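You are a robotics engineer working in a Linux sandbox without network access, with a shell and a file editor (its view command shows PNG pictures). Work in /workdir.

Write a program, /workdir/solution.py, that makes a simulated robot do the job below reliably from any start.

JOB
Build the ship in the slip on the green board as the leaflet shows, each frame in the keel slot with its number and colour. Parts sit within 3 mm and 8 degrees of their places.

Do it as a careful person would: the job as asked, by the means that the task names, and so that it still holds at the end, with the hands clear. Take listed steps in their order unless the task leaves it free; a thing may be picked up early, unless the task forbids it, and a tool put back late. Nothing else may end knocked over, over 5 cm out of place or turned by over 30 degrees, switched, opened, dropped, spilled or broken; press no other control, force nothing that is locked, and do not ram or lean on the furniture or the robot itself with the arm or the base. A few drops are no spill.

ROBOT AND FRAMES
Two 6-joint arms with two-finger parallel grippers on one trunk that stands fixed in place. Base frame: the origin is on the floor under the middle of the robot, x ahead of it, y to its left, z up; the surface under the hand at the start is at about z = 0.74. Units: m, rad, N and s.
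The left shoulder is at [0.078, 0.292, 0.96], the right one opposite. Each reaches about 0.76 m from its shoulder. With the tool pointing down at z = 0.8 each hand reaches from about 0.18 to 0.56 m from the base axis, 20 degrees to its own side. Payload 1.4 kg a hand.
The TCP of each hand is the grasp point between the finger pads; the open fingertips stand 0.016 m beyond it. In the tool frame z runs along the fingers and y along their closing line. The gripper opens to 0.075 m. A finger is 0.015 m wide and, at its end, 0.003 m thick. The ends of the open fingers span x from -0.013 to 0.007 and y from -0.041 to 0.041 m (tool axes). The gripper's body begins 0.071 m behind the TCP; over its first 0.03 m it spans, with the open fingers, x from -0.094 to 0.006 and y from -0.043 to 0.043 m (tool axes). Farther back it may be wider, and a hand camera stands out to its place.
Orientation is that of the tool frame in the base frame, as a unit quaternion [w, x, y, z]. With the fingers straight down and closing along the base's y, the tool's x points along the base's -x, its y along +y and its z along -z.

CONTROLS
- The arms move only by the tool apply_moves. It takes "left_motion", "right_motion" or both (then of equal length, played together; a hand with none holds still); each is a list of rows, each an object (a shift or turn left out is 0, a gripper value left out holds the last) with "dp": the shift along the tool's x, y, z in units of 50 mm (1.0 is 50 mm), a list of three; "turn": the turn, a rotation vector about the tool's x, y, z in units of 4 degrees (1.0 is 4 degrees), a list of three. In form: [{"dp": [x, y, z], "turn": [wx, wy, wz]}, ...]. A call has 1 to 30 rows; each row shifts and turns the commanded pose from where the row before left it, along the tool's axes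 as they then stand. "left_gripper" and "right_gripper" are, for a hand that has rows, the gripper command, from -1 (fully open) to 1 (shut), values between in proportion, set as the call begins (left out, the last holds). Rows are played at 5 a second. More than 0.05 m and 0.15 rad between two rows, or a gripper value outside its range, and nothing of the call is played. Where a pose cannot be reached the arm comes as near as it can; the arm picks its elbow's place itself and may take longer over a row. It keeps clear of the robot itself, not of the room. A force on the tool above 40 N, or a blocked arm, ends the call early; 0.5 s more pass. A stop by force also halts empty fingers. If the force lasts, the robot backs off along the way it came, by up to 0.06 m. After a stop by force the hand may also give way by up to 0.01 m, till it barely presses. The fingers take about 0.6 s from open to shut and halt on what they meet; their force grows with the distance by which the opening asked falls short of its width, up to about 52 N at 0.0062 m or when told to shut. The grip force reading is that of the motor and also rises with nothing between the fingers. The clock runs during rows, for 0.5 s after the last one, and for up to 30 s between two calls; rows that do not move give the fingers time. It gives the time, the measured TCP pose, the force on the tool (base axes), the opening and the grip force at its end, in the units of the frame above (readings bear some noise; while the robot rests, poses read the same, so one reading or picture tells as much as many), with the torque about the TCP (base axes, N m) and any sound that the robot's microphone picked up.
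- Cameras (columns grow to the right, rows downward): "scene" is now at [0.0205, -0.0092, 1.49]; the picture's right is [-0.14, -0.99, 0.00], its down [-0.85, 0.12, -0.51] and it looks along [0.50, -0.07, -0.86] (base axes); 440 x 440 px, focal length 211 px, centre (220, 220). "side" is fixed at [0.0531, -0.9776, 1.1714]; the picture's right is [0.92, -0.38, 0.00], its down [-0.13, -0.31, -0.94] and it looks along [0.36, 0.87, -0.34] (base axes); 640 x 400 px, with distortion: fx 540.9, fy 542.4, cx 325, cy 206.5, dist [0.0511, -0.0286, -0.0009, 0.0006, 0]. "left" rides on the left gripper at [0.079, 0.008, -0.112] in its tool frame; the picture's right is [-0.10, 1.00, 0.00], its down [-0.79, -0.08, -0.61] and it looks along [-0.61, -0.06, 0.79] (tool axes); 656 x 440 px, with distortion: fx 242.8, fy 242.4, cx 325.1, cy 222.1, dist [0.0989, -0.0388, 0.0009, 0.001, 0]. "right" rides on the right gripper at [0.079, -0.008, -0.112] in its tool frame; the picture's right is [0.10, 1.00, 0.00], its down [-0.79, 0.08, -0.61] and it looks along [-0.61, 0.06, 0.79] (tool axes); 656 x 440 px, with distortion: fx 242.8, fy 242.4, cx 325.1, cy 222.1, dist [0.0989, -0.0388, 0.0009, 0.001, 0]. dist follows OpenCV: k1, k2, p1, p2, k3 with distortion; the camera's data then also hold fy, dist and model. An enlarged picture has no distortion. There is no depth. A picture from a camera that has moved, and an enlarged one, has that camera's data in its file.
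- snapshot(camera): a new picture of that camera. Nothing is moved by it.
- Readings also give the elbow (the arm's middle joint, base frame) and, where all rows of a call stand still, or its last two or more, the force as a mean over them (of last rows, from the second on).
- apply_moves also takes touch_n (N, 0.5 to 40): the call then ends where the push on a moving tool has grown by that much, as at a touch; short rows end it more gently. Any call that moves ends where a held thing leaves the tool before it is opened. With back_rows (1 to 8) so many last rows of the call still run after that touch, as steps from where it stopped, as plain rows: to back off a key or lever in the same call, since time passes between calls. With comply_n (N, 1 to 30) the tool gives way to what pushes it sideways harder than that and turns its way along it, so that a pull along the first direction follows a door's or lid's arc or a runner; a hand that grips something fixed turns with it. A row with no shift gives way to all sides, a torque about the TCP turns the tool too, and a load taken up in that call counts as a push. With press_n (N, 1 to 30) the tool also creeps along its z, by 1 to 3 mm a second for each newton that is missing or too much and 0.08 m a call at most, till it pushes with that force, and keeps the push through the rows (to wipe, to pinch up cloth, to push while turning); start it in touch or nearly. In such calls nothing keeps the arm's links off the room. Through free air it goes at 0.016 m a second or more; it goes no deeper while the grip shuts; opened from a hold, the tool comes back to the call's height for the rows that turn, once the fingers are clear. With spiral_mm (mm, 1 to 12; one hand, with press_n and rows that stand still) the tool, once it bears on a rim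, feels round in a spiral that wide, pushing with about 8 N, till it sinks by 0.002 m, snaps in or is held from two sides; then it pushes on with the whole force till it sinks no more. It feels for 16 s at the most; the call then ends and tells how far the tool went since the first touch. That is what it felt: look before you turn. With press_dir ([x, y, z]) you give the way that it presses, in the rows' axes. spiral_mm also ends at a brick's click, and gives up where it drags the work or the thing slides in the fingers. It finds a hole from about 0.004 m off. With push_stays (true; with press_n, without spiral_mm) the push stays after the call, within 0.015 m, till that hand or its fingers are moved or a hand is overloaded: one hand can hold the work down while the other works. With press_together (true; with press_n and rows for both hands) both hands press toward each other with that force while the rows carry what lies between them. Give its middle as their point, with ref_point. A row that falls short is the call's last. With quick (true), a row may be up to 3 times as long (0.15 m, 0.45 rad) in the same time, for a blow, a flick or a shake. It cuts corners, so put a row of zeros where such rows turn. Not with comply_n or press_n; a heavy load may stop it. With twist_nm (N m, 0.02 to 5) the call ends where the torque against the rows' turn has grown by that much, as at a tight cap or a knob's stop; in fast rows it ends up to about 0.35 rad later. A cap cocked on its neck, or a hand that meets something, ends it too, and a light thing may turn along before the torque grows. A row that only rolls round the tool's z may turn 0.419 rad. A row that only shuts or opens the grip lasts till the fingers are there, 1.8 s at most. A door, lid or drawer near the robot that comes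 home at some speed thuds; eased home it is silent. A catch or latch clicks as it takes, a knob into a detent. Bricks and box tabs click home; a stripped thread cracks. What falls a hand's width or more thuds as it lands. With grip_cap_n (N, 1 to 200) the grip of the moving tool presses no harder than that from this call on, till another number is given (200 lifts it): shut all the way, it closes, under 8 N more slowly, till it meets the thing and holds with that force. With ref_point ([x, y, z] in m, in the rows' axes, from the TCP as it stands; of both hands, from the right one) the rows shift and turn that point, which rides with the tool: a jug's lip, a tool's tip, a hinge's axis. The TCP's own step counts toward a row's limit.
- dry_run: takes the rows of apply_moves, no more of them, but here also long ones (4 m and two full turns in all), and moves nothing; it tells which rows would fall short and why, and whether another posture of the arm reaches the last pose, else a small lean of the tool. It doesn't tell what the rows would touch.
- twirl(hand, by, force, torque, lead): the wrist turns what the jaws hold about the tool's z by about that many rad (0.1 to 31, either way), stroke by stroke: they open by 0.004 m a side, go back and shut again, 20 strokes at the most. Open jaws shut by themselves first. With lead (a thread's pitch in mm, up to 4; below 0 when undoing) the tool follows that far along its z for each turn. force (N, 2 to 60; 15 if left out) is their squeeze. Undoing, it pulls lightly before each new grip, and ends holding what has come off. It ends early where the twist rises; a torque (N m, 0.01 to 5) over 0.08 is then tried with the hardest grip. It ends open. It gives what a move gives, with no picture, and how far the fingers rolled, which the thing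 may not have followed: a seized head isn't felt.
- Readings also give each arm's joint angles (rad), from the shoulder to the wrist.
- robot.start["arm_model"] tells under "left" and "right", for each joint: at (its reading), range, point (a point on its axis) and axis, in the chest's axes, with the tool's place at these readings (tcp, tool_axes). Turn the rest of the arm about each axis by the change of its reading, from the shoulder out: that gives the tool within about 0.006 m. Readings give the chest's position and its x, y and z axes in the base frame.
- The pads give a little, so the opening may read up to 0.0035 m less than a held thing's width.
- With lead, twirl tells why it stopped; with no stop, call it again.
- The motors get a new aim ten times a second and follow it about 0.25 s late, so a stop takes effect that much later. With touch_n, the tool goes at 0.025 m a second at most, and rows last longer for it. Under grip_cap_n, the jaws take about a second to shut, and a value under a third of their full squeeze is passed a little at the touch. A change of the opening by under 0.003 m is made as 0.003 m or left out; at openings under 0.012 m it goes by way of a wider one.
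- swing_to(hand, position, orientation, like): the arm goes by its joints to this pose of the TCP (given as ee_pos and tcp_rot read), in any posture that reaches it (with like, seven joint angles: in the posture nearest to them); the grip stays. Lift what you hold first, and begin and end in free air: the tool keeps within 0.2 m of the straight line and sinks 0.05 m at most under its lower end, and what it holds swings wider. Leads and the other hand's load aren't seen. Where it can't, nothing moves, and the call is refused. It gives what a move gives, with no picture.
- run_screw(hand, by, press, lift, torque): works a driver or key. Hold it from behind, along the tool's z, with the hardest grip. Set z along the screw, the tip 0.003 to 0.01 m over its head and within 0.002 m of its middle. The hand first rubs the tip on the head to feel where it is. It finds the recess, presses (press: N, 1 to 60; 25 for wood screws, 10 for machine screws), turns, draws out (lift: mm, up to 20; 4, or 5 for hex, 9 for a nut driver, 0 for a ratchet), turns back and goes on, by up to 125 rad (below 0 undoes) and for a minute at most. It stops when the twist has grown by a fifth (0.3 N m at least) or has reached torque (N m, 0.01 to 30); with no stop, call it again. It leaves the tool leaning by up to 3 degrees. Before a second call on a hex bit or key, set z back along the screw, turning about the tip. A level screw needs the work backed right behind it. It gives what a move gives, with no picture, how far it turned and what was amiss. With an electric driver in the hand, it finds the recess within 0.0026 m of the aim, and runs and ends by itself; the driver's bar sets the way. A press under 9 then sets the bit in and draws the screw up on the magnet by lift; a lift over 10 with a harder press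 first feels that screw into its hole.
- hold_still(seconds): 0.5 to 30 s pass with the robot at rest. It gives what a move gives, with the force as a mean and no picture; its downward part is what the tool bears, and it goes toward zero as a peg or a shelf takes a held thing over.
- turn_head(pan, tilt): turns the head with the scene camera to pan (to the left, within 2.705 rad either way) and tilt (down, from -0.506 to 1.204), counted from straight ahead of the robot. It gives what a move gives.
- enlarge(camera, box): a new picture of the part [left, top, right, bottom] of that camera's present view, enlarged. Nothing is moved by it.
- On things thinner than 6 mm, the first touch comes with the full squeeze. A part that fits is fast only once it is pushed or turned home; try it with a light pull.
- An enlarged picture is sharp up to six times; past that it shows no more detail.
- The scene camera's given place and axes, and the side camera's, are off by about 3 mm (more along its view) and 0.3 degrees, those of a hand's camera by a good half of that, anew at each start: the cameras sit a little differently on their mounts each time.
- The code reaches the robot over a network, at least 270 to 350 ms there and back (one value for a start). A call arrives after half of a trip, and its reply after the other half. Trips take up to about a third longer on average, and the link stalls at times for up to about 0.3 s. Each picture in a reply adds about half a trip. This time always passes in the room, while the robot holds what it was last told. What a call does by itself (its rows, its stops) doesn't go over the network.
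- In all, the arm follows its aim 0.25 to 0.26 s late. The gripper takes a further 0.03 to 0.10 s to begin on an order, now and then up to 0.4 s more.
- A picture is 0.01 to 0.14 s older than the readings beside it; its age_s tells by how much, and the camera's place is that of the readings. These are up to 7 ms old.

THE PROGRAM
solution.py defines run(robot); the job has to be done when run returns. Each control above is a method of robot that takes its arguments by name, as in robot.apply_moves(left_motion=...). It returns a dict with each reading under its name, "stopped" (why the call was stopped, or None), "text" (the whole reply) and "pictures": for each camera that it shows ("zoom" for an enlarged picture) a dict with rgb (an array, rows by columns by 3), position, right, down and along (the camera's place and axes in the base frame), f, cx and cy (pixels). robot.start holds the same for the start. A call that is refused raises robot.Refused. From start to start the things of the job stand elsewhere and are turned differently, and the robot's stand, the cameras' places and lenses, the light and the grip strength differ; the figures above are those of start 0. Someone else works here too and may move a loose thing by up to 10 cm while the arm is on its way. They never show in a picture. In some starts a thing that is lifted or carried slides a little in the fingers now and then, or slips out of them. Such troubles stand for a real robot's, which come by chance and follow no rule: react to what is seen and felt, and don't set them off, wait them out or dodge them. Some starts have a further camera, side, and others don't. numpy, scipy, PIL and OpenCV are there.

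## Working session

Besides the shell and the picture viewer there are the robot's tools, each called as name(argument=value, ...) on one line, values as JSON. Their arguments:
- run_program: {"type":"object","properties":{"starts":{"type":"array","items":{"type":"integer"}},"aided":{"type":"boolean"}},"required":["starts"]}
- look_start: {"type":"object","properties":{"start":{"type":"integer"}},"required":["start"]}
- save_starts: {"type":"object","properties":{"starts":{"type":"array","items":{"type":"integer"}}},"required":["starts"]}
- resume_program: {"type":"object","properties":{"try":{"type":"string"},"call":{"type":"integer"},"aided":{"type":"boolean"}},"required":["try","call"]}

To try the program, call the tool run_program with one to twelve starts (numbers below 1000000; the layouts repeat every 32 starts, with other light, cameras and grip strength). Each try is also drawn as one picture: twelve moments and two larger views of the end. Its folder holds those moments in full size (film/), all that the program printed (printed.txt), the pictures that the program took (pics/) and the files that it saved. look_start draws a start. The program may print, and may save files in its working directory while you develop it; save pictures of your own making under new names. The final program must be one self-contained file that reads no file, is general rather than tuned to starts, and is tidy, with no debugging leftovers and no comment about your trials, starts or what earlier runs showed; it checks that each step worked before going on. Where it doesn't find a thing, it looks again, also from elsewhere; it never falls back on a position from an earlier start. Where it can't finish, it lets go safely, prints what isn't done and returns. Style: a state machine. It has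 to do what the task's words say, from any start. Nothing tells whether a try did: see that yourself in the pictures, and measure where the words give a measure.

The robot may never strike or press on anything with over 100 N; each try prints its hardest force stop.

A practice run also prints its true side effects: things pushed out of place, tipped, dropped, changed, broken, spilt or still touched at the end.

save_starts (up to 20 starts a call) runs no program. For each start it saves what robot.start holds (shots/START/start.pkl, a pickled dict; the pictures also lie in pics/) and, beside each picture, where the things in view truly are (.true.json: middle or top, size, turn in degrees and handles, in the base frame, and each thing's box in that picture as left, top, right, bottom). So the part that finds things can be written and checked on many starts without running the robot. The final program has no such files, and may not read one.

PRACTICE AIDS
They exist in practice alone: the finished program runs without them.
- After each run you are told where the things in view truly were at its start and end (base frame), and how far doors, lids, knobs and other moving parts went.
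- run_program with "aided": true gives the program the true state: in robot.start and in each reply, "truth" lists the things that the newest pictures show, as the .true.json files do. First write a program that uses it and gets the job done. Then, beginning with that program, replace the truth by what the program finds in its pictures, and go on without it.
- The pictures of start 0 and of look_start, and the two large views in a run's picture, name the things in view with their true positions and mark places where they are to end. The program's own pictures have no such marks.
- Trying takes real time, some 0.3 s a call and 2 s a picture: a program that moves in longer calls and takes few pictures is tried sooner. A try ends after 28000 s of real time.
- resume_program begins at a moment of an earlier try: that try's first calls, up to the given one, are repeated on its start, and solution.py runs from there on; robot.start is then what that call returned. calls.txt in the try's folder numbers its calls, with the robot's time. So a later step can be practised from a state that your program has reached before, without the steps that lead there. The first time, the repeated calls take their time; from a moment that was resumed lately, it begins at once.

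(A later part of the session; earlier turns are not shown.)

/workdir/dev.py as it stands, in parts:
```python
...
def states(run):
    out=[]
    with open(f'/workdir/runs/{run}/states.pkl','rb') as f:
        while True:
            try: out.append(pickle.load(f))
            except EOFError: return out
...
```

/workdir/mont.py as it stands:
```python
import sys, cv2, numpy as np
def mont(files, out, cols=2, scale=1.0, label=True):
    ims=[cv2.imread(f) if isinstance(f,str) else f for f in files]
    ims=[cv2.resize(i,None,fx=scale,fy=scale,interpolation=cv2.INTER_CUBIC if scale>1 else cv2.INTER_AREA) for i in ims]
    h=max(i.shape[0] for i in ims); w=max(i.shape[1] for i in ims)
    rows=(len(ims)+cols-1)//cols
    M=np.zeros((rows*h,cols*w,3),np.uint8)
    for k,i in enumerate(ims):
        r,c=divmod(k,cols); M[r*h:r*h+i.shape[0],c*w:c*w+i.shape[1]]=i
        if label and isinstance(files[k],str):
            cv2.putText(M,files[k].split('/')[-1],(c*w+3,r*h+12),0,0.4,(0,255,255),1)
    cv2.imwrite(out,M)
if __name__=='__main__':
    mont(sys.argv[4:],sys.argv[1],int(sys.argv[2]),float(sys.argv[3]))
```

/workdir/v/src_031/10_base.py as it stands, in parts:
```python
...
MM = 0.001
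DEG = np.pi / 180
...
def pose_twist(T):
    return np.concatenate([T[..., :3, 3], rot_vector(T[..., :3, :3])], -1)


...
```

run_program(starts=[16,17,18,19,20,21,22,23,24,25,26,27])

```text
start 16: the program ran to its end; ended at 970 s after 442 calls; force stops 0; side effects: none; picture: runs/031_start16/film.png
truly, at the start (base frame, m): plywood keel middle [0.23, 0.004, 0.783], turned -90.0 degrees; number one frame middle [0.27, 0.369, 0.773], turned -90.0 degrees; number two frame middle [0.41, 0.323, 0.773], turned -90.0 degrees; number three frame middle [0.27, 0.277, 0.773], turned -90.0 degrees; number four frame middle [0.41, 0.415, 0.773], turned -90.0 degrees; number five frame middle [0.27, 0.415, 0.773], turned -90.0 degrees; number six frame middle [0.41, 0.277, 0.773], turned -90.0 degrees; number seven frame middle [0.27, 0.323, 0.773], turned -90.0 degrees; number eight frame middle [0.41, 0.369, 0.773], turned -90.0 degrees; number nine frame middle [0.41, 0.231, 0.773], turned -90.0 degrees; aft deck middle [0.483, -0.357, 0.755], turned 113.0 degrees; fore deck middle [0.313, -0.412, 0.755], turned -93.0 degrees; white deckhouse middle [0.185, -0.179, 0.759], turned -32.0 degrees; cargo grating middle [0.193, -0.038, 0.755], turned -59.0 degrees; brass capstan middle [0.266, -0.137, 0.756], turned -24.0 degrees; water cask middle [0.278, 0.037, 0.755], turned 119.0 degrees
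truly, at the end (base frame, m): plywood keel middle [0.37, -0.001, 0.797], turned -90.0 degrees; number one frame middle [0.37, 0.135, 0.803], turned -90.0 degrees; number two frame middle [0.37, 0.105, 0.803], turned -90.0 degrees; number three frame middle [0.37, 0.075, 0.803], turned -90.0 degrees; number four frame middle [0.37, 0.045, 0.803], turned -90.0 degrees; number five frame middle [0.37, 0.015, 0.803], turned -90.0 degrees; number six frame middle [0.37, -0.015, 0.803], turned -90.0 degrees; number seven frame middle [0.37, -0.045, 0.803], turned -90.0 degrees; number eight frame middle [0.37, -0.075, 0.803], turned -90.0 degrees; number nine frame middle [0.37, -0.105, 0.803], turned -90.0 degrees; aft deck middle [0.37, 0.094, 0.831], turned -90.0 degrees; fore deck middle [0.37, -0.062, 0.831], turned -90.0 degrees; white deckhouse middle [0.185, -0.179, 0.759], turned -32.0 degrees; cargo grating middle [0.193, -0.038, 0.755], turned -59.0 degrees; brass capstan middle [0.266, -0.137, 0.756], turned -24.0 degrees; water cask middle [0.278, 0.037, 0.755], turned 119.0 degrees
choose: no grip brings the deckhouse to its place
choose: no grip brings the deckhouse to its place
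choose: no grip brings the deckhouse to its place
choose: no grip brings the deckhouse to its place
choose: no grip brings the deckhouse to its place
choose: no grip brings the deckhouse to its place
choose: no grip brings the deckhouse to its place
Not done: deckhouse, grating, far cask, near cask, capstan, aft mast, fore mast

start 17: the program ran to its end; ended at 1493 s after 650 calls; force stops 0; side effects: none; picture: runs/031_start17/film.png
truly, at the start (base frame, m): plywood keel middle [0.38, -0.196, 0.783], turned -90.0 degrees; number one frame middle [0.42, 0.169, 0.773], turned -90.0 degrees; number two frame middle [0.56, 0.123, 0.773], turned -90.0 degrees; number three frame middle [0.42, 0.077, 0.773], turned -90.0 degrees; number four frame middle [0.56, 0.215, 0.773], turned -90.0 degrees; number five frame middle [0.42, 0.215, 0.773], turned -90.0 degrees; number six frame middle [0.56, 0.077, 0.773], turned -90.0 degrees; number seven frame middle [0.42, 0.123, 0.773], turned -90.0 degrees; number eight frame middle [0.56, 0.169, 0.773], turned -90.0 degrees; number nine frame middle [0.56, 0.031, 0.773], turned -90.0 degrees; aft deck middle [0.646, -0.511, 0.755], turned 21.0 degrees; fore deck middle [0.451, -0.571, 0.755], turned 98.0 degrees; white deckhouse middle [0.311, -0.465, 0.759], turned 70.0 degrees; cargo grating middle [0.534, -0.624, 0.754], turned -74.0 degrees; brass capstan middle [0.489, -0.46, 0.756], turned -24.0 degrees; water cask middle [0.317, -0.327, 0.755], turned -100.0 degrees
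truly, at the end (base frame, m): plywood keel middle [0.521, -0.202, 0.797], turned -90.0 degrees; number one frame middle [0.521, -0.066, 0.803], turned -90.0 degrees; number two frame middle [0.521, -0.096, 0.803], turned -90.0 degrees; number three frame middle [0.521, -0.126, 0.803], turned -90.0 degrees; number four frame middle [0.521, -0.156, 0.803], turned -90.0 degrees; number five frame middle [0.521, -0.186, 0.803], turned -90.0 degrees; number six frame middle [0.521, -0.216, 0.803], turned -90.0 degrees; number seven frame middle [0.521, -0.246, 0.803], turned -90.0 degrees; number eight frame middle [0.521, -0.276, 0.803], turned -90.0 degrees; number nine frame middle [0.521, -0.306, 0.803], turned -90.0 degrees; aft deck middle [0.522, -0.107, 0.831], turned -90.0 degrees; fore deck middle [0.522, -0.262, 0.831], turned -90.0 degrees; white deckhouse middle [0.522, -0.1, 0.839], turned -90.0 degrees; cargo grating middle [0.522, -0.232, 0.835], turned 0.0 degrees; brass capstan middle [0.523, -0.298, 0.836], turned -91.0 degrees; water cask middle [0.547, -0.16, 0.834], turned -146.0 degrees
check: the deckhouse sits 5.3 mm and 4.0 degrees off
The ship is built.

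start 18: the program ran to its end; ended at 1384 s after 628 calls; force stops 0; side effects: none; picture: runs/031_start18/film.png
truly, at the start (base frame, m): plywood keel middle [0.38, -0.046, 0.783], turned -90.0 degrees; number one frame middle [0.42, 0.319, 0.773], turned -90.0 degrees; number two frame middle [0.56, 0.273, 0.773], turned -90.0 degrees; number three frame middle [0.42, 0.227, 0.773], turned -90.0 degrees; number four frame middle [0.56, 0.365, 0.773], turned -90.0 degrees; number five frame middle [0.42, 0.365, 0.773], turned -90.0 degrees; number six frame middle [0.56, 0.227, 0.773], turned -90.0 degrees; number seven frame middle [0.42, 0.273, 0.773], turned -90.0 degrees; number eight frame middle [0.56, 0.319, 0.773], turned -90.0 degrees; number nine frame middle [0.56, 0.181, 0.773], turned -90.0 degrees; aft deck middle [0.59, -0.377, 0.755], turned -74.0 degrees; fore deck middle [0.41, -0.418, 0.755], turned -31.0 degrees; white deckhouse middle [0.427, 0.017, 0.759], turned -142.0 degrees; cargo grating middle [0.378, -0.317, 0.755], turned 2.0 degrees; brass capstan middle [0.336, -0.136, 0.756], turned -113.0 degrees; water cask middle [0.627, -0.186, 0.755], turned 162.0 degrees
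truly, at the end (base frame, m): plywood keel middle [0.52, -0.052, 0.797], turned -90.0 degrees; number one frame middle [0.52, 0.084, 0.803], turned -88.0 degrees; number two frame middle [0.52, 0.054, 0.803], turned -90.0 degrees; number three frame middle [0.52, 0.024, 0.803], turned -90.0 degrees; number four frame middle [0.52, -0.006, 0.803], turned -90.0 degrees; number five frame middle [0.52, -0.036, 0.803], turned -90.0 degrees; number six frame middle [0.52, -0.066, 0.803], turned -90.0 degrees; number seven frame middle [0.52, -0.096, 0.803], turned -90.0 degrees; number eight frame middle [0.52, -0.126, 0.803], turned -90.0 degrees; number nine frame middle [0.52, -0.156, 0.803], turned -90.0 degrees; aft deck middle [0.52, 0.043, 0.831], turned -90.0 degrees; fore deck middle [0.52, -0.112, 0.831], turned -90.0 degrees; white deckhouse middle [0.519, 0.051, 0.839], turned 90.0 degrees; cargo grating middle [0.52, -0.082, 0.835], turned -90.0 degrees; brass capstan middle [0.52, -0.148, 0.836], turned -127.0 degrees; water cask middle [0.495, -0.01, 0.835], turned -1.0 degrees
The ship is built.

start 19: the program ran to its end; ended at 1270 s after 589 calls; force stops 0; side effects: none; picture: runs/031_start19/film.png
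truly, at the start (base frame, m): plywood keel middle [0.33, -0.196, 0.783], turned -90.0 degrees; number one frame middle [0.37, 0.169, 0.773], turned -90.0 degrees; number two frame middle [0.51, 0.123, 0.773], turned -90.0 degrees; number three frame middle [0.37, 0.077, 0.773], turned -90.0 degrees; number four frame middle [0.51, 0.215, 0.773], turned -90.0 degrees; number five frame middle [0.37, 0.215, 0.773], turned -90.0 degrees; number six frame middle [0.51, 0.077, 0.773], turned -90.0 degrees; number seven frame middle [0.37, 0.123, 0.773], turned -90.0 degrees; number eight frame middle [0.51, 0.169, 0.773], turned -90.0 degrees; number nine frame middle [0.51, 0.031, 0.773], turned -90.0 degrees; aft deck middle [0.61, -0.503, 0.754], turned 142.0 degrees; fore deck middle [0.426, -0.554, 0.755], turned -124.0 degrees; white deckhouse middle [0.277, -0.467, 0.759], turned -70.0 degrees; cargo grating middle [0.258, -0.301, 0.754], turned -31.0 degrees; brass capstan middle [0.4, -0.434, 0.756], turned -7.0 degrees; water cask middle [0.589, 0.03, 0.755], turned -128.0 degrees
truly, at the end (base frame, m): plywood keel middle [0.471, -0.201, 0.797], turned -90.0 degrees; number one frame middle [0.471, -0.065, 0.803], turned -90.0 degrees; number two frame middle [0.471, -0.095, 0.803], turned -90.0 degrees; number three frame middle [0.471, -0.125, 0.803], turned -90.0 degrees; number four frame middle [0.471, -0.155, 0.803], turned -90.0 degrees; number five frame middle [0.471, -0.185, 0.803], turned -90.0 degrees; number six frame middle [0.471, -0.215, 0.803], turned -90.0 degrees; number seven frame middle [0.471, -0.245, 0.803], turned -90.0 degrees; number eight frame middle [0.471, -0.275, 0.803], turned -90.0 degrees; number nine frame middle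 [0.471, -0.305, 0.803], turned -90.0 degrees; aft deck middle [0.472, -0.106, 0.831], turned -90.0 degrees; fore deck middle [0.472, -0.262, 0.831], turned -90.0 degrees; white deckhouse middle [0.473, -0.1, 0.839], turned -90.0 degrees; cargo grating middle [0.472, -0.232, 0.835], turned 0.0 degrees; brass capstan middle [0.472, -0.297, 0.836], turned 121.0 degrees; water cask middle [0.447, -0.159, 0.836], turned -141.0 degrees
The ship is built.

start 20: the program ran to its end; ended at 1248 s after 584 calls; force stops 0; side effects: none; picture: runs/031_start20/film.png
truly, at the start (base frame, m): plywood keel middle [0.38, 0.004, 0.783], turned -90.0 degrees; number one frame middle [0.42, 0.369, 0.773], turned -90.0 degrees; number two frame middle [0.56, 0.323, 0.773], turned -90.0 degrees; number three frame middle [0.42, 0.277, 0.773], turned -90.0 degrees; number four frame middle [0.56, 0.415, 0.773], turned -90.0 degrees; number five frame middle [0.42, 0.415, 0.773], turned -90.0 degrees; number six frame middle [0.56, 0.277, 0.773], turned -90.0 degrees; number seven frame middle [0.42, 0.323, 0.773], turned -90.0 degrees; number eight frame middle [0.56, 0.369, 0.773], turned -90.0 degrees; number nine frame middle [0.56, 0.231, 0.773], turned -90.0 degrees; aft deck middle [0.634, -0.374, 0.755], turned -87.0 degrees; fore deck middle [0.48, -0.298, 0.755], turned -90.0 degrees; white deckhouse middle [0.361, -0.382, 0.759], turned 32.0 degrees; cargo grating middle [0.331, -0.252, 0.755], turned -147.0 degrees; brass capstan middle [0.44, -0.4, 0.756], turned 19.0 degrees; water cask middle [0.613, 0.19, 0.755], turned 122.0 degrees
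truly, at the end (base frame, m): plywood keel middle [0.52, -0.001, 0.797], turned -90.0 degrees; number one frame middle [0.52, 0.135, 0.803], turned -91.0 degrees; number two frame middle [0.52, 0.105, 0.803], turned -90.0 degrees; number three frame middle [0.52, 0.075, 0.803], turned -90.0 degrees; number four frame middle [0.52, 0.045, 0.803], turned -90.0 degrees; number five frame middle [0.52, 0.015, 0.803], turned -90.0 degrees; number six frame middle [0.52, -0.015, 0.803], turned -90.0 degrees; number seven frame middle [0.52, -0.045, 0.803], turned -90.0 degrees; number eight frame middle [0.52, -0.075, 0.803], turned -90.0 degrees; number nine frame middle [0.52, -0.105, 0.803], turned -90.0 degrees; aft deck middle [0.52, 0.094, 0.831], turned -90.0 degrees; fore deck middle [0.52, -0.062, 0.831], turned -90.0 degrees; white deckhouse middle [0.52, 0.1, 0.839], turned 90.0 degrees; cargo grating middle [0.52, -0.032, 0.835], turned 90.0 degrees; brass capstan middle [0.519, -0.098, 0.836], turned 126.0 degrees; water cask middle [0.545, 0.04, 0.835], turned 110.0 degrees
The ship is built.

start 21: the program ran to its end; ended at 1385 s after 616 calls; force stops 0; side effects: none; picture: runs/031_start21/film.png
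truly, at the start (base frame, m): plywood keel middle [0.38, -0.146, 0.783], turned -90.0 degrees; number one frame middle [0.42, 0.219, 0.773], turned -90.0 degrees; number two frame middle [0.56, 0.173, 0.773], turned -90.0 degrees; number three frame middle [0.42, 0.127, 0.773], turned -90.0 degrees; number four frame middle [0.56, 0.265, 0.773], turned -90.0 degrees; number five frame middle [0.42, 0.265, 0.773], turned -90.0 degrees; number six frame middle [0.56, 0.127, 0.773], turned -90.0 degrees; number seven frame middle [0.42, 0.173, 0.773], turned -90.0 degrees; number eight frame middle [0.56, 0.219, 0.773], turned -90.0 degrees; number nine frame middle [0.56, 0.081, 0.773], turned -90.0 degrees; aft deck middle [0.65, -0.42, 0.755], turned 163.0 degrees; fore deck middle [0.429, -0.474, 0.755], turned -6.0 degrees; white deckhouse middle [0.312, -0.121, 0.759], turned -13.0 degrees; cargo grating middle [0.312, -0.526, 0.755], turned -151.0 degrees; brass capstan middle [0.413, -0.551, 0.756], turned -14.0 degrees; water cask middle [0.445, -0.082, 0.755], turned -150.0 degrees
truly, at the end (base frame, m): plywood keel middle [0.52, -0.151, 0.797], turned -90.0 degrees; number one frame middle [0.52, -0.015, 0.803], turned -90.0 degrees; number two frame middle [0.52, -0.045, 0.803], turned -90.0 degrees; number three frame middle [0.52, -0.075, 0.803], turned -90.0 degrees; number four frame middle [0.52, -0.105, 0.803], turned -90.0 degrees; number five frame middle [0.52, -0.135, 0.803], turned -90.0 degrees; number six frame middle [0.52, -0.165, 0.803], turned -90.0 degrees; number seven frame middle [0.52, -0.195, 0.803], turned -90.0 degrees; number eight frame middle [0.52, -0.225, 0.803], turned -90.0 degrees; number nine frame middle [0.52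, -0.255, 0.803], turned -90.0 degrees; aft deck middle [0.52, -0.055, 0.831], turned -90.0 degrees; fore deck middle [0.52, -0.211, 0.831], turned -90.0 degrees; white deckhouse middle [0.52, -0.048, 0.839], turned -90.0 degrees; cargo grating middle [0.52, -0.181, 0.835], turned 180.0 degrees; brass capstan middle [0.52, -0.247, 0.836], turned 101.0 degrees; water cask middle [0.545, -0.108, 0.835], turned -77.0 degrees
The ship is built.

start 22: the program ran to its end; ended at 1256 s after 594 calls; force stops 0; side effects: none; picture: runs/031_start22/film.png
truly, at the start (base frame, m): plywood keel middle [0.38, -0.096, 0.783], turned -90.0 degrees; number one frame middle [0.42, 0.269, 0.773], turned -90.0 degrees; number two frame middle [0.56, 0.223, 0.773], turned -90.0 degrees; number three frame middle [0.42, 0.177, 0.773], turned -90.0 degrees; number four frame middle [0.56, 0.315, 0.773], turned -90.0 degrees; number five frame middle [0.42, 0.315, 0.773], turned -90.0 degrees; number six frame middle [0.56, 0.177, 0.773], turned -90.0 degrees; number seven frame middle [0.42, 0.223, 0.773], turned -90.0 degrees; number eight frame middle [0.56, 0.269, 0.773], turned -90.0 degrees; number nine frame middle [0.56, 0.131, 0.773], turned -90.0 degrees; aft deck middle [0.62, -0.381, 0.755], turned 163.0 degrees; fore deck middle [0.48, -0.398, 0.755], turned -90.0 degrees; white deckhouse middle [0.47, -0.284, 0.759], turned 98.0 degrees; cargo grating middle [0.329, -0.263, 0.755], turned 37.0 degrees; brass capstan middle [0.545, -0.507, 0.756], turned 174.0 degrees; water cask middle [0.426, 0.023, 0.755], turned 54.0 degrees
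truly, at the end (base frame, m): plywood keel middle [0.52, -0.102, 0.797], turned -90.0 degrees; number one frame middle [0.52, 0.034, 0.803], turned -90.0 degrees; number two frame middle [0.52, 0.004, 0.803], turned -90.0 degrees; number three frame middle [0.52, -0.026, 0.803], turned -90.0 degrees; number four frame middle [0.52, -0.056, 0.803], turned -90.0 degrees; number five frame middle [0.52, -0.085, 0.803], turned -90.0 degrees; number six frame middle [0.52, -0.115, 0.803], turned -90.0 degrees; number seven frame middle [0.52, -0.146, 0.803], turned -90.0 degrees; number eight frame middle [0.52, -0.175, 0.803], turned -90.0 degrees; number nine frame middle [0.52, -0.205, 0.803], turned -90.0 degrees; aft deck middle [0.52, -0.007, 0.831], turned -90.0 degrees; fore deck middle [0.52, -0.162, 0.831], turned -90.0 degrees; white deckhouse middle [0.52, 0.0, 0.839], turned 90.0 degrees; cargo grating middle [0.52, -0.132, 0.835], turned 0.0 degrees; brass capstan middle [0.52, -0.198, 0.836], turned -157.0 degrees; water cask middle [0.496, -0.06, 0.835], turned 20.0 degrees
The ship is built.

start 23: the program ran to its end; ended at 1591 s after 730 calls; force stops 0; side effects: none; picture: runs/031_start23/film.png
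truly, at the start (base frame, m): plywood keel middle [0.33, 0.004, 0.783], turned -90.0 degrees; number one frame middle [0.37, 0.369, 0.773], turned -90.0 degrees; number two frame middle [0.51, 0.323, 0.773], turned -90.0 degrees; number three frame middle [0.37, 0.277, 0.773], turned -90.0 degrees; number four frame middle [0.51, 0.415, 0.773], turned -90.0 degrees; number five frame middle [0.37, 0.415, 0.773], turned -90.0 degrees; number six frame middle [0.51, 0.277, 0.773], turned -90.0 degrees; number seven frame middle [0.37, 0.323, 0.773], turned -90.0 degrees; number eight frame middle [0.51, 0.369, 0.773], turned -90.0 degrees; number nine frame middle [0.51, 0.231, 0.773], turned -90.0 degrees; aft deck middle [0.604, -0.336, 0.755], turned -174.0 degrees; fore deck middle [0.448, -0.309, 0.755], turned -90.0 degrees; white deckhouse middle [0.286, -0.139, 0.759], turned 84.0 degrees; cargo grating middle [0.257, -0.237, 0.754], turned -146.0 degrees; brass capstan middle [0.324, -0.439, 0.748], turned -6.0 degrees; water cask middle [0.421, -0.2, 0.755], turned 157.0 degrees
truly, at the end (base frame, m): plywood keel middle [0.47, -0.001, 0.797], turned -90.0 degrees; number one frame middle [0.47, 0.135, 0.803], turned -90.0 degrees; number two frame middle [0.47, 0.105, 0.803], turned -90.0 degrees; number three frame middle [0.47, 0.075, 0.803], turned -90.0 degrees; number four frame middle [0.47, 0.045, 0.803], turned -90.0 degrees; number five frame middle [0.47, 0.015, 0.803], turned -90.0 degrees; number six frame middle [0.47, -0.015, 0.803], turned -90.0 degrees; number seven frame middle [0.47, -0.045, 0.803], turned -90.0 degrees; number eight frame middle [0.47, -0.075, 0.803], turned -90.0 degrees; number nine frame middle [0.47, -0.105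, 0.803], turned -91.0 degrees; aft deck middle [0.47, 0.094, 0.831], turned -90.0 degrees; fore deck middle [0.47, -0.062, 0.831], turned -90.0 degrees; white deckhouse middle [0.47, 0.101, 0.839], turned 90.0 degrees; cargo grating middle [0.47, -0.032, 0.835], turned -180.0 degrees; brass capstan middle [0.469, -0.098, 0.836], turned 169.0 degrees; water cask middle [0.495, 0.04, 0.835], turned -91.0 degrees
work_in: the capstan is not seen in the hand
The ship is built.

start 24: the program ran to its end; ended at 2016 s after 867 calls; force stops 0; side effects: none; picture: runs/031_start24/film.png
truly, at the start (base frame, m): plywood keel middle [0.28, -0.046, 0.783], turned -90.0 degrees; number one frame middle [0.32, 0.319, 0.773], turned -90.0 degrees; number two frame middle [0.46, 0.273, 0.773], turned -90.0 degrees; number three frame middle [0.32, 0.227, 0.773], turned -90.0 degrees; number four frame middle [0.46, 0.365, 0.773], turned -90.0 degrees; number five frame middle [0.32, 0.365, 0.773], turned -90.0 degrees; number six frame middle [0.46, 0.227, 0.773], turned -90.0 degrees; number seven frame middle [0.32, 0.273, 0.773], turned -90.0 degrees; number eight frame middle [0.46, 0.319, 0.773], turned -90.0 degrees; number nine frame middle [0.46, 0.181, 0.773], turned -90.0 degrees; aft deck middle [0.552, -0.415, 0.755], turned 150.0 degrees; fore deck middle [0.38, -0.348, 0.755], turned -90.0 degrees; white deckhouse middle [0.231, -0.269, 0.759], turned -172.0 degrees; cargo grating middle [0.279, -0.383, 0.755], turned -147.0 degrees; brass capstan middle [0.49, -0.194, 0.756], turned -32.0 degrees; water cask middle [0.56, 0.119, 0.747], turned -52.0 degrees
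truly, at the end (base frame, m): plywood keel middle [0.42, -0.051, 0.797], turned -90.0 degrees; number one frame middle [0.42, 0.085, 0.803], turned -90.0 degrees; number two frame middle [0.42, 0.055, 0.803], turned -90.0 degrees; number three frame middle [0.42, 0.025, 0.803], turned -90.0 degrees; number four frame middle [0.42, -0.005, 0.803], turned -90.0 degrees; number five frame middle [0.42, -0.035, 0.803], turned -90.0 degrees; number six frame middle [0.42, -0.065, 0.803], turned -90.0 degrees; number seven frame middle [0.42, -0.095, 0.803], turned -90.0 degrees; number eight frame middle [0.42, -0.125, 0.803], turned -90.0 degrees; number nine frame middle [0.42, -0.155, 0.803], turned -90.0 degrees; aft deck middle [0.42, 0.044, 0.831], turned -90.0 degrees; fore deck middle [0.42, -0.112, 0.831], turned -90.0 degrees; white deckhouse middle [0.421, 0.051, 0.839], turned 90.0 degrees; cargo grating middle [0.42, -0.082, 0.835], turned -90.0 degrees; brass capstan middle [0.49, -0.194, 0.756], turned -32.0 degrees; water cask middle [0.56, 0.119, 0.747], turned -52.0 degrees
Not done: near cask, capstan, aft mast, fore mast

start 25: the program ran to its end; ended at 1668 s after 741 calls; force stops 0; side effects: none; picture: runs/031_start25/film.png
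truly, at the start (base frame, m): plywood keel middle [0.33, 0.004, 0.783], turned -90.0 degrees; number one frame middle [0.37, 0.369, 0.773], turned -90.0 degrees; number two frame middle [0.51, 0.323, 0.773], turned -90.0 degrees; number three frame middle [0.37, 0.277, 0.773], turned -90.0 degrees; number four frame middle [0.51, 0.415, 0.773], turned -90.0 degrees; number five frame middle [0.37, 0.415, 0.773], turned -90.0 degrees; number six frame middle [0.51, 0.277, 0.773], turned -90.0 degrees; number seven frame middle [0.37, 0.323, 0.773], turned -90.0 degrees; number eight frame middle [0.51, 0.369, 0.773], turned -90.0 degrees; number nine frame middle [0.51, 0.231, 0.773], turned -90.0 degrees; aft deck middle [0.468, -0.263, 0.755], turned 176.0 degrees; fore deck middle [0.419, -0.414, 0.755], turned -68.0 degrees; white deckhouse middle [0.285, -0.349, 0.759], turned -150.0 degrees; cargo grating middle [0.363, -0.101, 0.755], turned 76.0 degrees; brass capstan middle [0.613, -0.258, 0.748], turned 91.0 degrees; water cask middle [0.45, 0.226, 0.755], turned 137.0 degrees
truly, at the end (base frame, m): plywood keel middle [0.471, -0.001, 0.797], turned -90.0 degrees; number one frame middle [0.471, 0.135, 0.803], turned -90.0 degrees; number two frame middle [0.471, 0.105, 0.803], turned -90.0 degrees; number three frame middle [0.471, 0.075, 0.803], turned -90.0 degrees; number four frame middle [0.471, 0.045, 0.803], turned -90.0 degrees; number five frame middle [0.471, 0.015, 0.803], turned -90.0 degrees; number six frame middle [0.471, -0.015, 0.803], turned -90.0 degrees; number seven frame middle [0.471, -0.045, 0.803], turned -90.0 degrees; number eight frame middle [0.471, -0.075, 0.803], turned -90.0 degrees; number nine frame middle [0.471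, -0.105, 0.803], turned -90.0 degrees; aft deck middle [0.473, 0.094, 0.831], turned -90.0 degrees; fore deck middle [0.472, -0.062, 0.831], turned -90.0 degrees; white deckhouse middle [0.473, 0.101, 0.839], turned -90.0 degrees; cargo grating middle [0.472, -0.032, 0.835], turned 0.0 degrees; brass capstan middle [0.472, -0.098, 0.836], turned -21.0 degrees; water cask middle [0.498, 0.041, 0.834], turned -169.0 degrees
check: the capstan sits 1.2 mm and 13.4 degrees off
check: the aft mast sits 3.6 mm and 3.0 degrees off
The ship is built.

start 26: the program ran to its end; ended at 1173 s after 542 calls; force stops 0; side effects: none; picture: runs/031_start26/film.png
truly, at the start (base frame, m): plywood keel middle [0.38, -0.046, 0.783], turned -90.0 degrees; number one frame middle [0.42, 0.319, 0.773], turned -90.0 degrees; number two frame middle [0.56, 0.273, 0.773], turned -90.0 degrees; number three frame middle [0.42, 0.227, 0.773], turned -90.0 degrees; number four frame middle [0.56, 0.365, 0.773], turned -90.0 degrees; number five frame middle [0.42, 0.365, 0.773], turned -90.0 degrees; number six frame middle [0.56, 0.227, 0.773], turned -90.0 degrees; number seven frame middle [0.42, 0.273, 0.773], turned -90.0 degrees; number eight frame middle [0.56, 0.319, 0.773], turned -90.0 degrees; number nine frame middle [0.56, 0.181, 0.773], turned -90.0 degrees; aft deck middle [0.609, -0.439, 0.755], turned -102.0 degrees; fore deck middle [0.447, -0.462, 0.755], turned -47.0 degrees; white deckhouse middle [0.517, -0.304, 0.759], turned 154.0 degrees; cargo grating middle [0.319, -0.429, 0.755], turned 101.0 degrees; brass capstan middle [0.466, -0.224, 0.756], turned -119.0 degrees; water cask middle [0.408, -0.157, 0.755], turned 53.0 degrees
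truly, at the end (base frame, m): plywood keel middle [0.52, -0.052, 0.797], turned -90.0 degrees; number one frame middle [0.52, 0.084, 0.803], turned -90.0 degrees; number two frame middle [0.52, 0.054, 0.803], turned -90.0 degrees; number three frame middle [0.52, 0.024, 0.803], turned -90.0 degrees; number four frame middle [0.52, -0.006, 0.803], turned -90.0 degrees; number five frame middle [0.52, -0.036, 0.803], turned -90.0 degrees; number six frame middle [0.52, -0.066, 0.803], turned -90.0 degrees; number seven frame middle [0.52, -0.096, 0.803], turned -90.0 degrees; number eight frame middle [0.52, -0.126, 0.803], turned -90.0 degrees; number nine frame middle [0.52, -0.156, 0.803], turned -90.0 degrees; aft deck middle [0.52, 0.044, 0.831], turned -90.0 degrees; fore deck middle [0.52, -0.112, 0.831], turned -90.0 degrees; white deckhouse middle [0.521, 0.05, 0.839], turned 90.0 degrees; cargo grating middle [0.52, -0.082, 0.835], turned 90.0 degrees; brass capstan middle [0.52, -0.148, 0.836], turned 42.0 degrees; water cask middle [0.495, -0.009, 0.835], turned 153.0 degrees
The ship is built.

start 27: the program ran to its end; ended at 1693 s after 755 calls; force stops 0; side effects: none; picture: runs/031_start27/film.png
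truly, at the start (base frame, m): plywood keel middle [0.33, -0.096, 0.783], turned -90.0 degrees; number one frame middle [0.37, 0.269, 0.773], turned -90.0 degrees; number two frame middle [0.51, 0.223, 0.773], turned -90.0 degrees; number three frame middle [0.37, 0.177, 0.773], turned -90.0 degrees; number four frame middle [0.51, 0.315, 0.773], turned -90.0 degrees; number five frame middle [0.37, 0.315, 0.773], turned -90.0 degrees; number six frame middle [0.51, 0.177, 0.773], turned -90.0 degrees; number seven frame middle [0.37, 0.223, 0.773], turned -90.0 degrees; number eight frame middle [0.51, 0.269, 0.773], turned -90.0 degrees; number nine frame middle [0.51, 0.131, 0.773], turned -90.0 degrees; aft deck middle [0.588, -0.447, 0.755], turned 6.0 degrees; fore deck middle [0.403, -0.398, 0.755], turned -94.0 degrees; white deckhouse middle [0.561, -0.226, 0.759], turned -10.0 degrees; cargo grating middle [0.254, -0.309, 0.754], turned -159.0 degrees; brass capstan middle [0.572, -0.353, 0.756], turned -52.0 degrees; water cask middle [0.445, 0.277, 0.755], turned 127.0 degrees
truly, at the end (base frame, m): plywood keel middle [0.47, -0.101, 0.797], turned -90.0 degrees; number one frame middle [0.471, 0.035, 0.803], turned -90.0 degrees; number two frame middle [0.471, 0.005, 0.803], turned -90.0 degrees; number three frame middle [0.471, -0.025, 0.803], turned -90.0 degrees; number four frame middle [0.471, -0.055, 0.803], turned -90.0 degrees; number five frame middle [0.471, -0.085, 0.803], turned -90.0 degrees; number six frame middle [0.471, -0.115, 0.803], turned -90.0 degrees; number seven frame middle [0.471, -0.145, 0.803], turned -90.0 degrees; number eight frame middle [0.471, -0.175, 0.803], turned -90.0 degrees; number nine frame middle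 [0.471, -0.205, 0.803], turned -90.0 degrees; aft deck middle [0.471, -0.005, 0.831], turned -90.0 degrees; fore deck middle [0.471, -0.162, 0.831], turned -90.0 degrees; white deckhouse middle [0.471, 0.001, 0.839], turned -90.0 degrees; cargo grating middle [0.471, -0.132, 0.835], turned 180.0 degrees; brass capstan middle [0.471, -0.197, 0.836], turned 178.0 degrees; water cask middle [0.496, -0.059, 0.835], turned -177.0 degrees
work_in: the aft deck does not go in
The ship is built.
```

```bash
cd /workdir; ./sm.py 031 | sed -E 's/@[0-9]+//g' | cut -c1-900; ls runs/031_start25 | grep -v jpg; ls runs/031_start25/film
```

```text
031_start16 t=964 !missing ['deckhouse 1.15']  keelL:1412 f1L:2113 f2L:2111 f3L:2111 f4L:2111 f5L:2111 f6L:2111 f7L:2112 f8L:3123 f9L:3123 aft_deckR:1231 fore_deckR:2111 !('no grip brings the deckhouse to its place')  !('no grip brings the deckhouse to its place')  !('no grip brings the deckhouse to its place') 
031_start17 t=1487 !missing ['capstan 1.06']  keelR:3111 f1L:2112 f2L:2171 f3R:2111 f4L~:111 f4R:1121 f5R:1113 f6R:1112 f7R:2111 f8L~:211 f8R:2111 f9R:2111 aft_deckR~:21 aft_deckR:1331 fore_deckR:2111 deckhouseR:211 !('the deckhouse sits 5.3 mm and 4.0 degrees off')  deckhouseR:1 gratingR:111 far_caskR:11 near_caskR:211 capstanR:321 aft_mastR:311 fore_mastR:321
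031_start18 t=1377 far_caskL~:11 near_caskR~:11 keelR:4113 f1L:3111 f2L:2111 f3L:2122 f4L:2111 f5L:2112 f6L:2122 f7L:3122 f8L:2232 f9L:2142 aft_deckR:2311 fore_deckR:3213 deckhouseR:111 gratingR:111 far_caskR:211 near_caskR:111 capstanR:31 aft_mastR:111 fore_mastR:231
031_start19 t=1264 !missing ['aft deck 1.11', 'near cask 1.08', 'capstan 1.11']  keelR:2111 f1L:3223 f2L:2122 f3R:2111 f4L~:111 f4R:1111 f5R:1113 f6R:2111 f7R:1112 f8R:3113 f9R:2111 aft_deckR:2511 fore_deckR:2231 deckhouseR:111 gratingR:111 far_caskR:11 near_caskR:21 capstanR:11 aft_mastR:211 fore_mastR:221
031_start20 t=1242 keelL:4113 f1L:3122 f2L:2112 f3L:2111 f4L:2121 f5L:3212 f6L:2111 f7L:1233 f8L:4122 f9L:2233 aft_deckR:1311 fore_deckR:2211 deckhouseR:311 gratingR:111 far_caskR:31 near_caskR:11 capstanR:11 aft_mastR:312 fore_mastR:411
031_start21 t=1379 !missing ['aft deck 1.19']  keelR:2111 f1L:2111 f2L:1112 f3L:2111 f4L:2223 f5L:2121 f6R:2112 f7R:1111 f8L~:211 f8R:2131 f9R:1111 aft_deckR:2881 fore_deckR:251 deckhouseR:211 gratingR:111 far_caskR:111 near_caskR:111 capstanR:211 aft_mastR:311 fore_mastR:311
031_start22 t=1250 keelR:2113 f1L:2121 f2L:2111 f3L:2111 f4L:3112 f5L:3222 f6L:2122 f7L:2223 f8L~:211 f8R:1111 f9R:1113 aft_deckR:2431 fore_deckR:2511 deckhouseR:111 gratingR:211 far_caskR:211 near_caskR:11 capstanR:21 aft_mastR:211 fore_mastR:211
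031_start23 t=1585 !missing ['aft deck 1.18', 'capstan 0.86']  keelL:3213 f1L:2111 f2L:2111 f3L:2111 f4L:2111 f5L:3121 f6L:2112 f7L:1123 f8L:3223 f9L:1222 aft_deckR:3132 fore_deckR: <seek> <survey> !missing ['capstan 1.12']  fore_deckR: <seek> <survey> !missing ['capstan 1.12']  fore_deckR: <seek> <survey> !missing ['capstan 1.12']  fore_deckR: fore_deckR:15311 deckhouseR:111 gratingR:211 far_caskR:321 near_caskR:24 capstanR~:1 !('the capstan is not seen in the hand') 1 capstanR~:11 aft_mastR~:21 fore_mastR~:211
031_start24 t=2011 !missing ['aft deck 1.19', 'near cask 0.75', 'capstan 1.19']  keelR:1113 f1L:2111 f2L:2121 f3L:2111 f4L:2112 f5L:2111 f6L:2111 f7L:2123 f8L:2122 f9L:2221 aft_deckR:3231 fore_deckR:1331 deckhouseR:221 gratingR:111 far_caskR:111 near_caskR: <seek> <survey> !missing ['near cask 0.79']  near_caskR: <seek> <survey> !missing ['near cask 0.87']  near_caskR: <seek> <survey> !missing ['near cask 0.84']  near_caskR: <seek> <survey> !missing ['near cask 0.84']  near_caskR: <seek> <survey> !missing ['near cask 0.85']  near_caskR: <seek> <survey> !missing ['near cask 0.77']  near_caskR: <seek> <survey> !missing ['near cask 0.79'] 
031_start25 t=1661 !missing ['capstan 1.05']  keelR:3112 f1L:2121 f2L:2111 f3L:3111 f4L:1111 f5L:1111 f6L:2111 f7L:2211 f8L:2212 f9L:2111 aft_deckR:3631 fore_deckR:2411 deckhouseR:31 gratingR:111 far_caskR:16 near_caskR:11 capstanR:11 <seek> <survey> !missing ['capstan 0.96']  capstanR:1111365 !('the capstan sits 1.2 mm and 13.4 degrees off')  capstanR:1 aft_mastR:211 !('the aft mast sits 3.6 mm and 3.0 degrees off')  aft_mastR:1 <seek> <survey> aft_mastR:1 <seek> <survey> aft_mastR:1 fore_mastR:211
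031_start26 t=1166 keelR:3112 f1L:3112 f2L:1111 f3L:3111 f4L:2112 f5L:2111 f6L:3122 f7L:1111 f8L:1111 f9L:1133 aft_deckR:311 fore_deckR:311 deckhouseR:311 gratingR:111 far_caskR:11 near_caskR:21 capstanR:22 aft_mastR:411 fore_mastR:311
031_start27 t=1687 keelR:2112 f1L:2111 f2L:2121 f3L:2112 f4L:2111 f5L:3222 f6L:2112 f7L:1121 f8L:2112 f9R:1112 aft_deckR~:31 aft_deckR:29 !('the aft deck does not go in') 12631 fore_deckR:1231 deckhouseR:41 gratingR:211 far_caskR:51 <seek> <survey> far_caskR:1 near_caskR:211 capstanR:21 aft_mastR:111 fore_mastR:211
calls.txt
film
film.png
log.txt
looks.pkl
moves.pkl
pics
printed.txt
solution.py
start.pkl
states.pkl
00_0s.png
01_57s.png
02_105s.png
03_162s.png
04_261s.png
05_375s.png
06_580s.png
07_809s.png
08_999s.png
09_1178s.png
10_1459s.png
11_1668s.png
```

View /workdir/runs/031_start25/film.png

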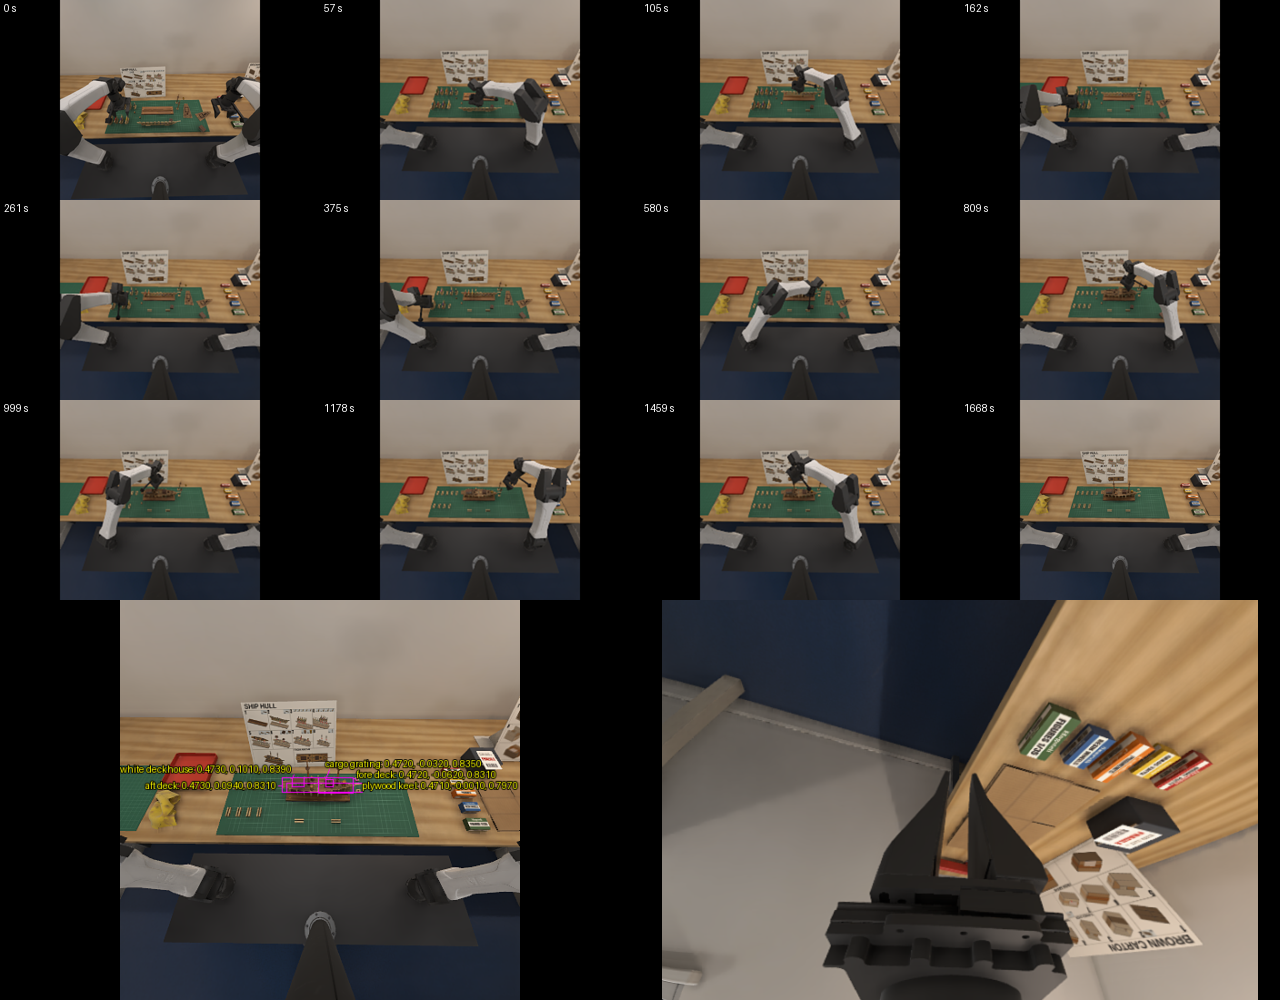

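```bash
cd /workdir && cat > t51.py <<'EOF'
from dev import *
for d in sorted(glob.glob(f'runs/{sys.argv[1]}*')):
    run=d.split('/')[1]; S=states(run); out=[]
    for s in S:
        if s['state']=='choose' and s['parts']['keel']['seated']:
            n=sum(p['seated'] for p in s['parts'].values())
            k=pose_twist(s['nodes']['keel'][0]); sl=pose_twist(s['nodes']['slip'][0])
            out.append(f"{k[4]/DEG:.1f}")
    sl0=pose_twist(S[2]['nodes']['slip'][0])
    print(run,'slip',sl[:2]/MM,np.round(sl[5]/DEG,1),'lean',' '.join(out))
EOF
python3 t51.py 031; python3 t51.py 030; cat runs/031_start25/printed.txt | head; ls runs/031_start25/pics | tail -4
```

```text
031_start16 slip [0.2  0.26] -0.0 lean 0.0 0.4 0.5 0.2 0.2 0.2 0.2 0.0 0.2 0.1 0.2 0.3 0.3 0.3 0.3 0.3 0.3 0.3 0.3
031_start17 slip [-0.94  0.03] 0.0 lean 0.0 0.0 0.4 0.3 -0.5 0.1 0.4 2.1 -0.2 0.4 0.0 0.3 0.3 0.2 -0.1 0.3 -0.1 0.6 0.4 0.2 -0.8 -0.1 -0.0 2.1
031_start18 slip [-0.43 -0.53] 0.1 lean 0.0 0.2 0.2 0.4 0.3 0.5 1.3 1.1 0.2 -0.1 2.2 1.9 1.5 0.0 2.0 -0.2 -0.1 -0.3 -0.0
031_start19 slip [0.18 0.57] -0.1 lean 0.0 0.0 0.2 0.3 0.4 -0.0 0.4 1.2 0.4 -1.4 -1.1 0.5 0.2 0.3 0.2 -0.1 -0.3 0.3 0.2 -0.3 1.6
031_start20 slip [-0.44 -0.08] -0.2 lean 0.0 -0.8 0.3 0.3 -0.9 0.3 0.2 -0.4 -0.1 -0.7 -0.7 0.3 -0.0 0.2 -0.2 0.2 0.6 -0.3 0.1 0.0
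031_start21 slip [-0.69 -0.41] 0.1 lean 0.0 0.0 0.4 0.4 0.6 -0.3 1.0 1.4 0.6 0.0 -0.1 -0.3 -0.6 -0.0 0.2 -0.4 -0.6 -0.0 -0.2 -0.7 -0.1
031_start22 slip [0.47 0.34] -0.1 lean 0.0 0.0 0.3 0.3 0.4 0.4 0.9 1.3 1.4 0.0 0.3 0.6 1.9 1.9 0.7 0.1 -0.1 0.1 -0.2 -0.7 -0.4
031_start23 slip [-0.49 -0.73] 0.0 lean 0.0 0.3 0.1 0.2 0.3 0.4 0.4 0.3 0.2 0.2 0.6 -0.5 -0.1 0.0 0.0 1.8 2.0 -0.6 1.4 -1.8 1.3 -3.2 0.0 -1.5 0.3 -1.2 -1.9 -1.9 -1.8 -1.6 -1.4 0.0 0.0 0.1 -0.3
031_start24 slip [-0.05  0.31] 0.0 lean 0.0 0.1 0.3 0.1 0.3 0.1 0.1 -1.0 0.3 0.1 -0.0 0.2 0.2 -0.2 0.2 0.2 0.4 0.6 0.2 -0.3 0.2 0.3 0.0 0.1 0.1 0.0 0.3 0.2 0.4 0.6 0.2 -0.2 0.2 0.3 0.0 0.2 0.2 0.0 0.3 -0.2 0.2 0.7 0.2 -0.1 0.2 0.3 0.0 0.1 0.2 0.0 0.4 -0.0 0.3 0.7 0.1 -0.3 0.3 0.3 0.0 0.1 0.1 0.0 0.5 0.3 0.3 1.0 0.1 -0.1 0.0 0.3 0.0 0.1 0.1 0.0 0.4 -0.1 0.4 0.6 0.2 -0.4 0.1 0.2 0.0 0.1 -0.0 0.0 0.3 0.0
031_start25 slip [-0.07 -0.13] -0.0 lean 0.0 0.0 0.3 0.1 0.2 0.3 0.3 0.2 0.3 0.1 -0.1 2.1 0.5 2.6 0.2 1.6 1.7 -0.2 0.3 0.1 1.0 0.5 0.2 0.4 0.0 0.3 -0.0 0.0 0.2 1.7 1.7 2.0 1.2 1.5 1.2 1.4
031_start26 slip [ 0.11 -0.99] -0.1 lean 0.0 0.0 0.3 0.3 0.3 0.5 0.5 0.7 0.7 0.3 0.2 0.3 0.3 0.2 0.0 0.1 -0.0 -0.2 0.1 -0.2
031_start27 slip [0.31 0.72] -0.1 lean 0.0 0.0 0.2 0.2 0.3 0.3 0.3 0.5 0.4 0.3 0.3 0.0 0.6 0.3 0.1 -0.0 2.0 1.2 0.5 -0.1 -0.3 0.1
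030_start10 slip [0.21 0.19] 0.1 lean 0.0 0.2 0.2 0.4 0.2 0.3 0.2 0.1 0.2 0.2 0.2 0.0 0.0 0.5 0.2 0.2 -0.0 0.5 -0.2 0.4 0.0 0.4 2.0 1.9 1.8 0.0 2.0 0.1 2.0 1.6 2.0 1.3 2.0 0.0 -0.0 0.5 0.0 -0.2 -0.4 -0.1 -0.0 0.2
030_start11 slip [-4.53  0.58] -1.7 lean 0.0 0.0 0.3 0.2 0.3 0.4 0.5 0.9 0.6 0.0 -0.0 0.2 0.0 1.7 0.5 0.2 0.2 2.1 2.6 1.7 1.4 0.3 0.3
030_start12 slip [ 0.61 -0.09] 0.1 lean 0.0 0.0 0.1 0.3 1.6 0.6 0.0 0.5 0.7 0.5 0.0 0.7 0.7 0.5 0.5 0.4 0.0 0.4 -0.2 0.5 0.0 -0.0 0.3
030_start13 slip [-0.29  0.06] -0.3 lean 0.0 0.0 0.4 0.3 0.2 0.4 0.3 0.4 0.8 0.1 -0.3 0.0
030_start14 slip [0.08 0.23] -0.1 lean 0.0 0.3 0.1 0.3 0.3 0.2 0.4 0.4 0.4 -0.2 -0.2 0.0 0.2 0.1 0.1 0.0 0.0 -0.2 0.3 -0.0 0.1 0.1 0.5 -0.1 0.1 0.3 0.3 2.3 0.3 0.0 0.2 -0.1
030_start15 slip [-0.37 -0.14] -0.0 lean 0.0 0.0 0.2 0.4 0.6 0.7 0.4 0.5 0.9 0.5 0.5 0.6 0.5 0.6 0.3 -0.2 0.0 0.1 0.3 0.2
030_start2 slip [0.4  0.38] 0.0 lean 0.0 0.0 0.4 0.4 0.4 0.5 0.6 1.1 0.9 0.0 0.3 0.3 0.0 0.3 -0.2 1.0 0.1 0.4 0.0 0.0 0.2 0.2 0.1 0.2 0.4 -0.2 0.0 0.0 0.3 0.3 0.3 0.3 0.3 0.3
030_start3 slip [-0.17 -0.17] 0.0 lean 0.0 0.0 0.2 0.3 0.3 0.3 0.7 1.0 1.0 0.0 0.1 0.1 0.0 2.2 0.2 0.2 0.0 0.4 0.2 -0.2 -0.4 -0.0
030_start5 slip [ 0.36 -0.21] 0.0 lean 0.0 0.0 0.3 0.3 0.3 0.7 0.5 0.7 0.2 0.0 0.3 0.0 0.5 -0.1 0.3 -0.1 -0.2 0.6 0.3 0.1 -0.8 -0.5
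030_start7 slip [ 0.06 -0.2 ] 0.0 lean 0.0 0.0 0.3 0.1 0.1 0.3 -0.0 0.2 0.0 0.2 0.1 0.1 -0.1 -0.1 0.1 0.5 0.4 0.0 0.4 0.1 -0.3 0.0 -0.2 0.2 0.0 0.3 0.1 -0.5 0.3 0.3 0.0 -1.2 -0.1
030_start8 slip [ 0.18 -0.15] 0.1 lean 0.0 0.0 -0.1 0.2 0.3 0.9 0.0 0.5 0.9 0.5 0.0 0.9 1.0 0.3 0.7 -0.0 0.0 0.1 -0.1 0.2 -0.0 0.3 1.1 0.0 0.0 0.2 -0.0 0.6 -0.0 0.3
030_start9 slip [-0.22 -0.36] 0.0 lean 0.0 0.0 -0.2 0.3 -1.1 0.4 0.0 0.4 0.5 0.3 0.4 0.6 0.0 0.1 0.4 0.3 0.3 -0.1 0.3 0.1 0.0 0.3
check: the capstan sits 1.2 mm and 13.4 degrees off
check: the aft mast sits 3.6 mm and 3.0 degrees off
The ship is built.
797_zoom.json
797_zoom.png
801_zoom.json
801_zoom.png
```

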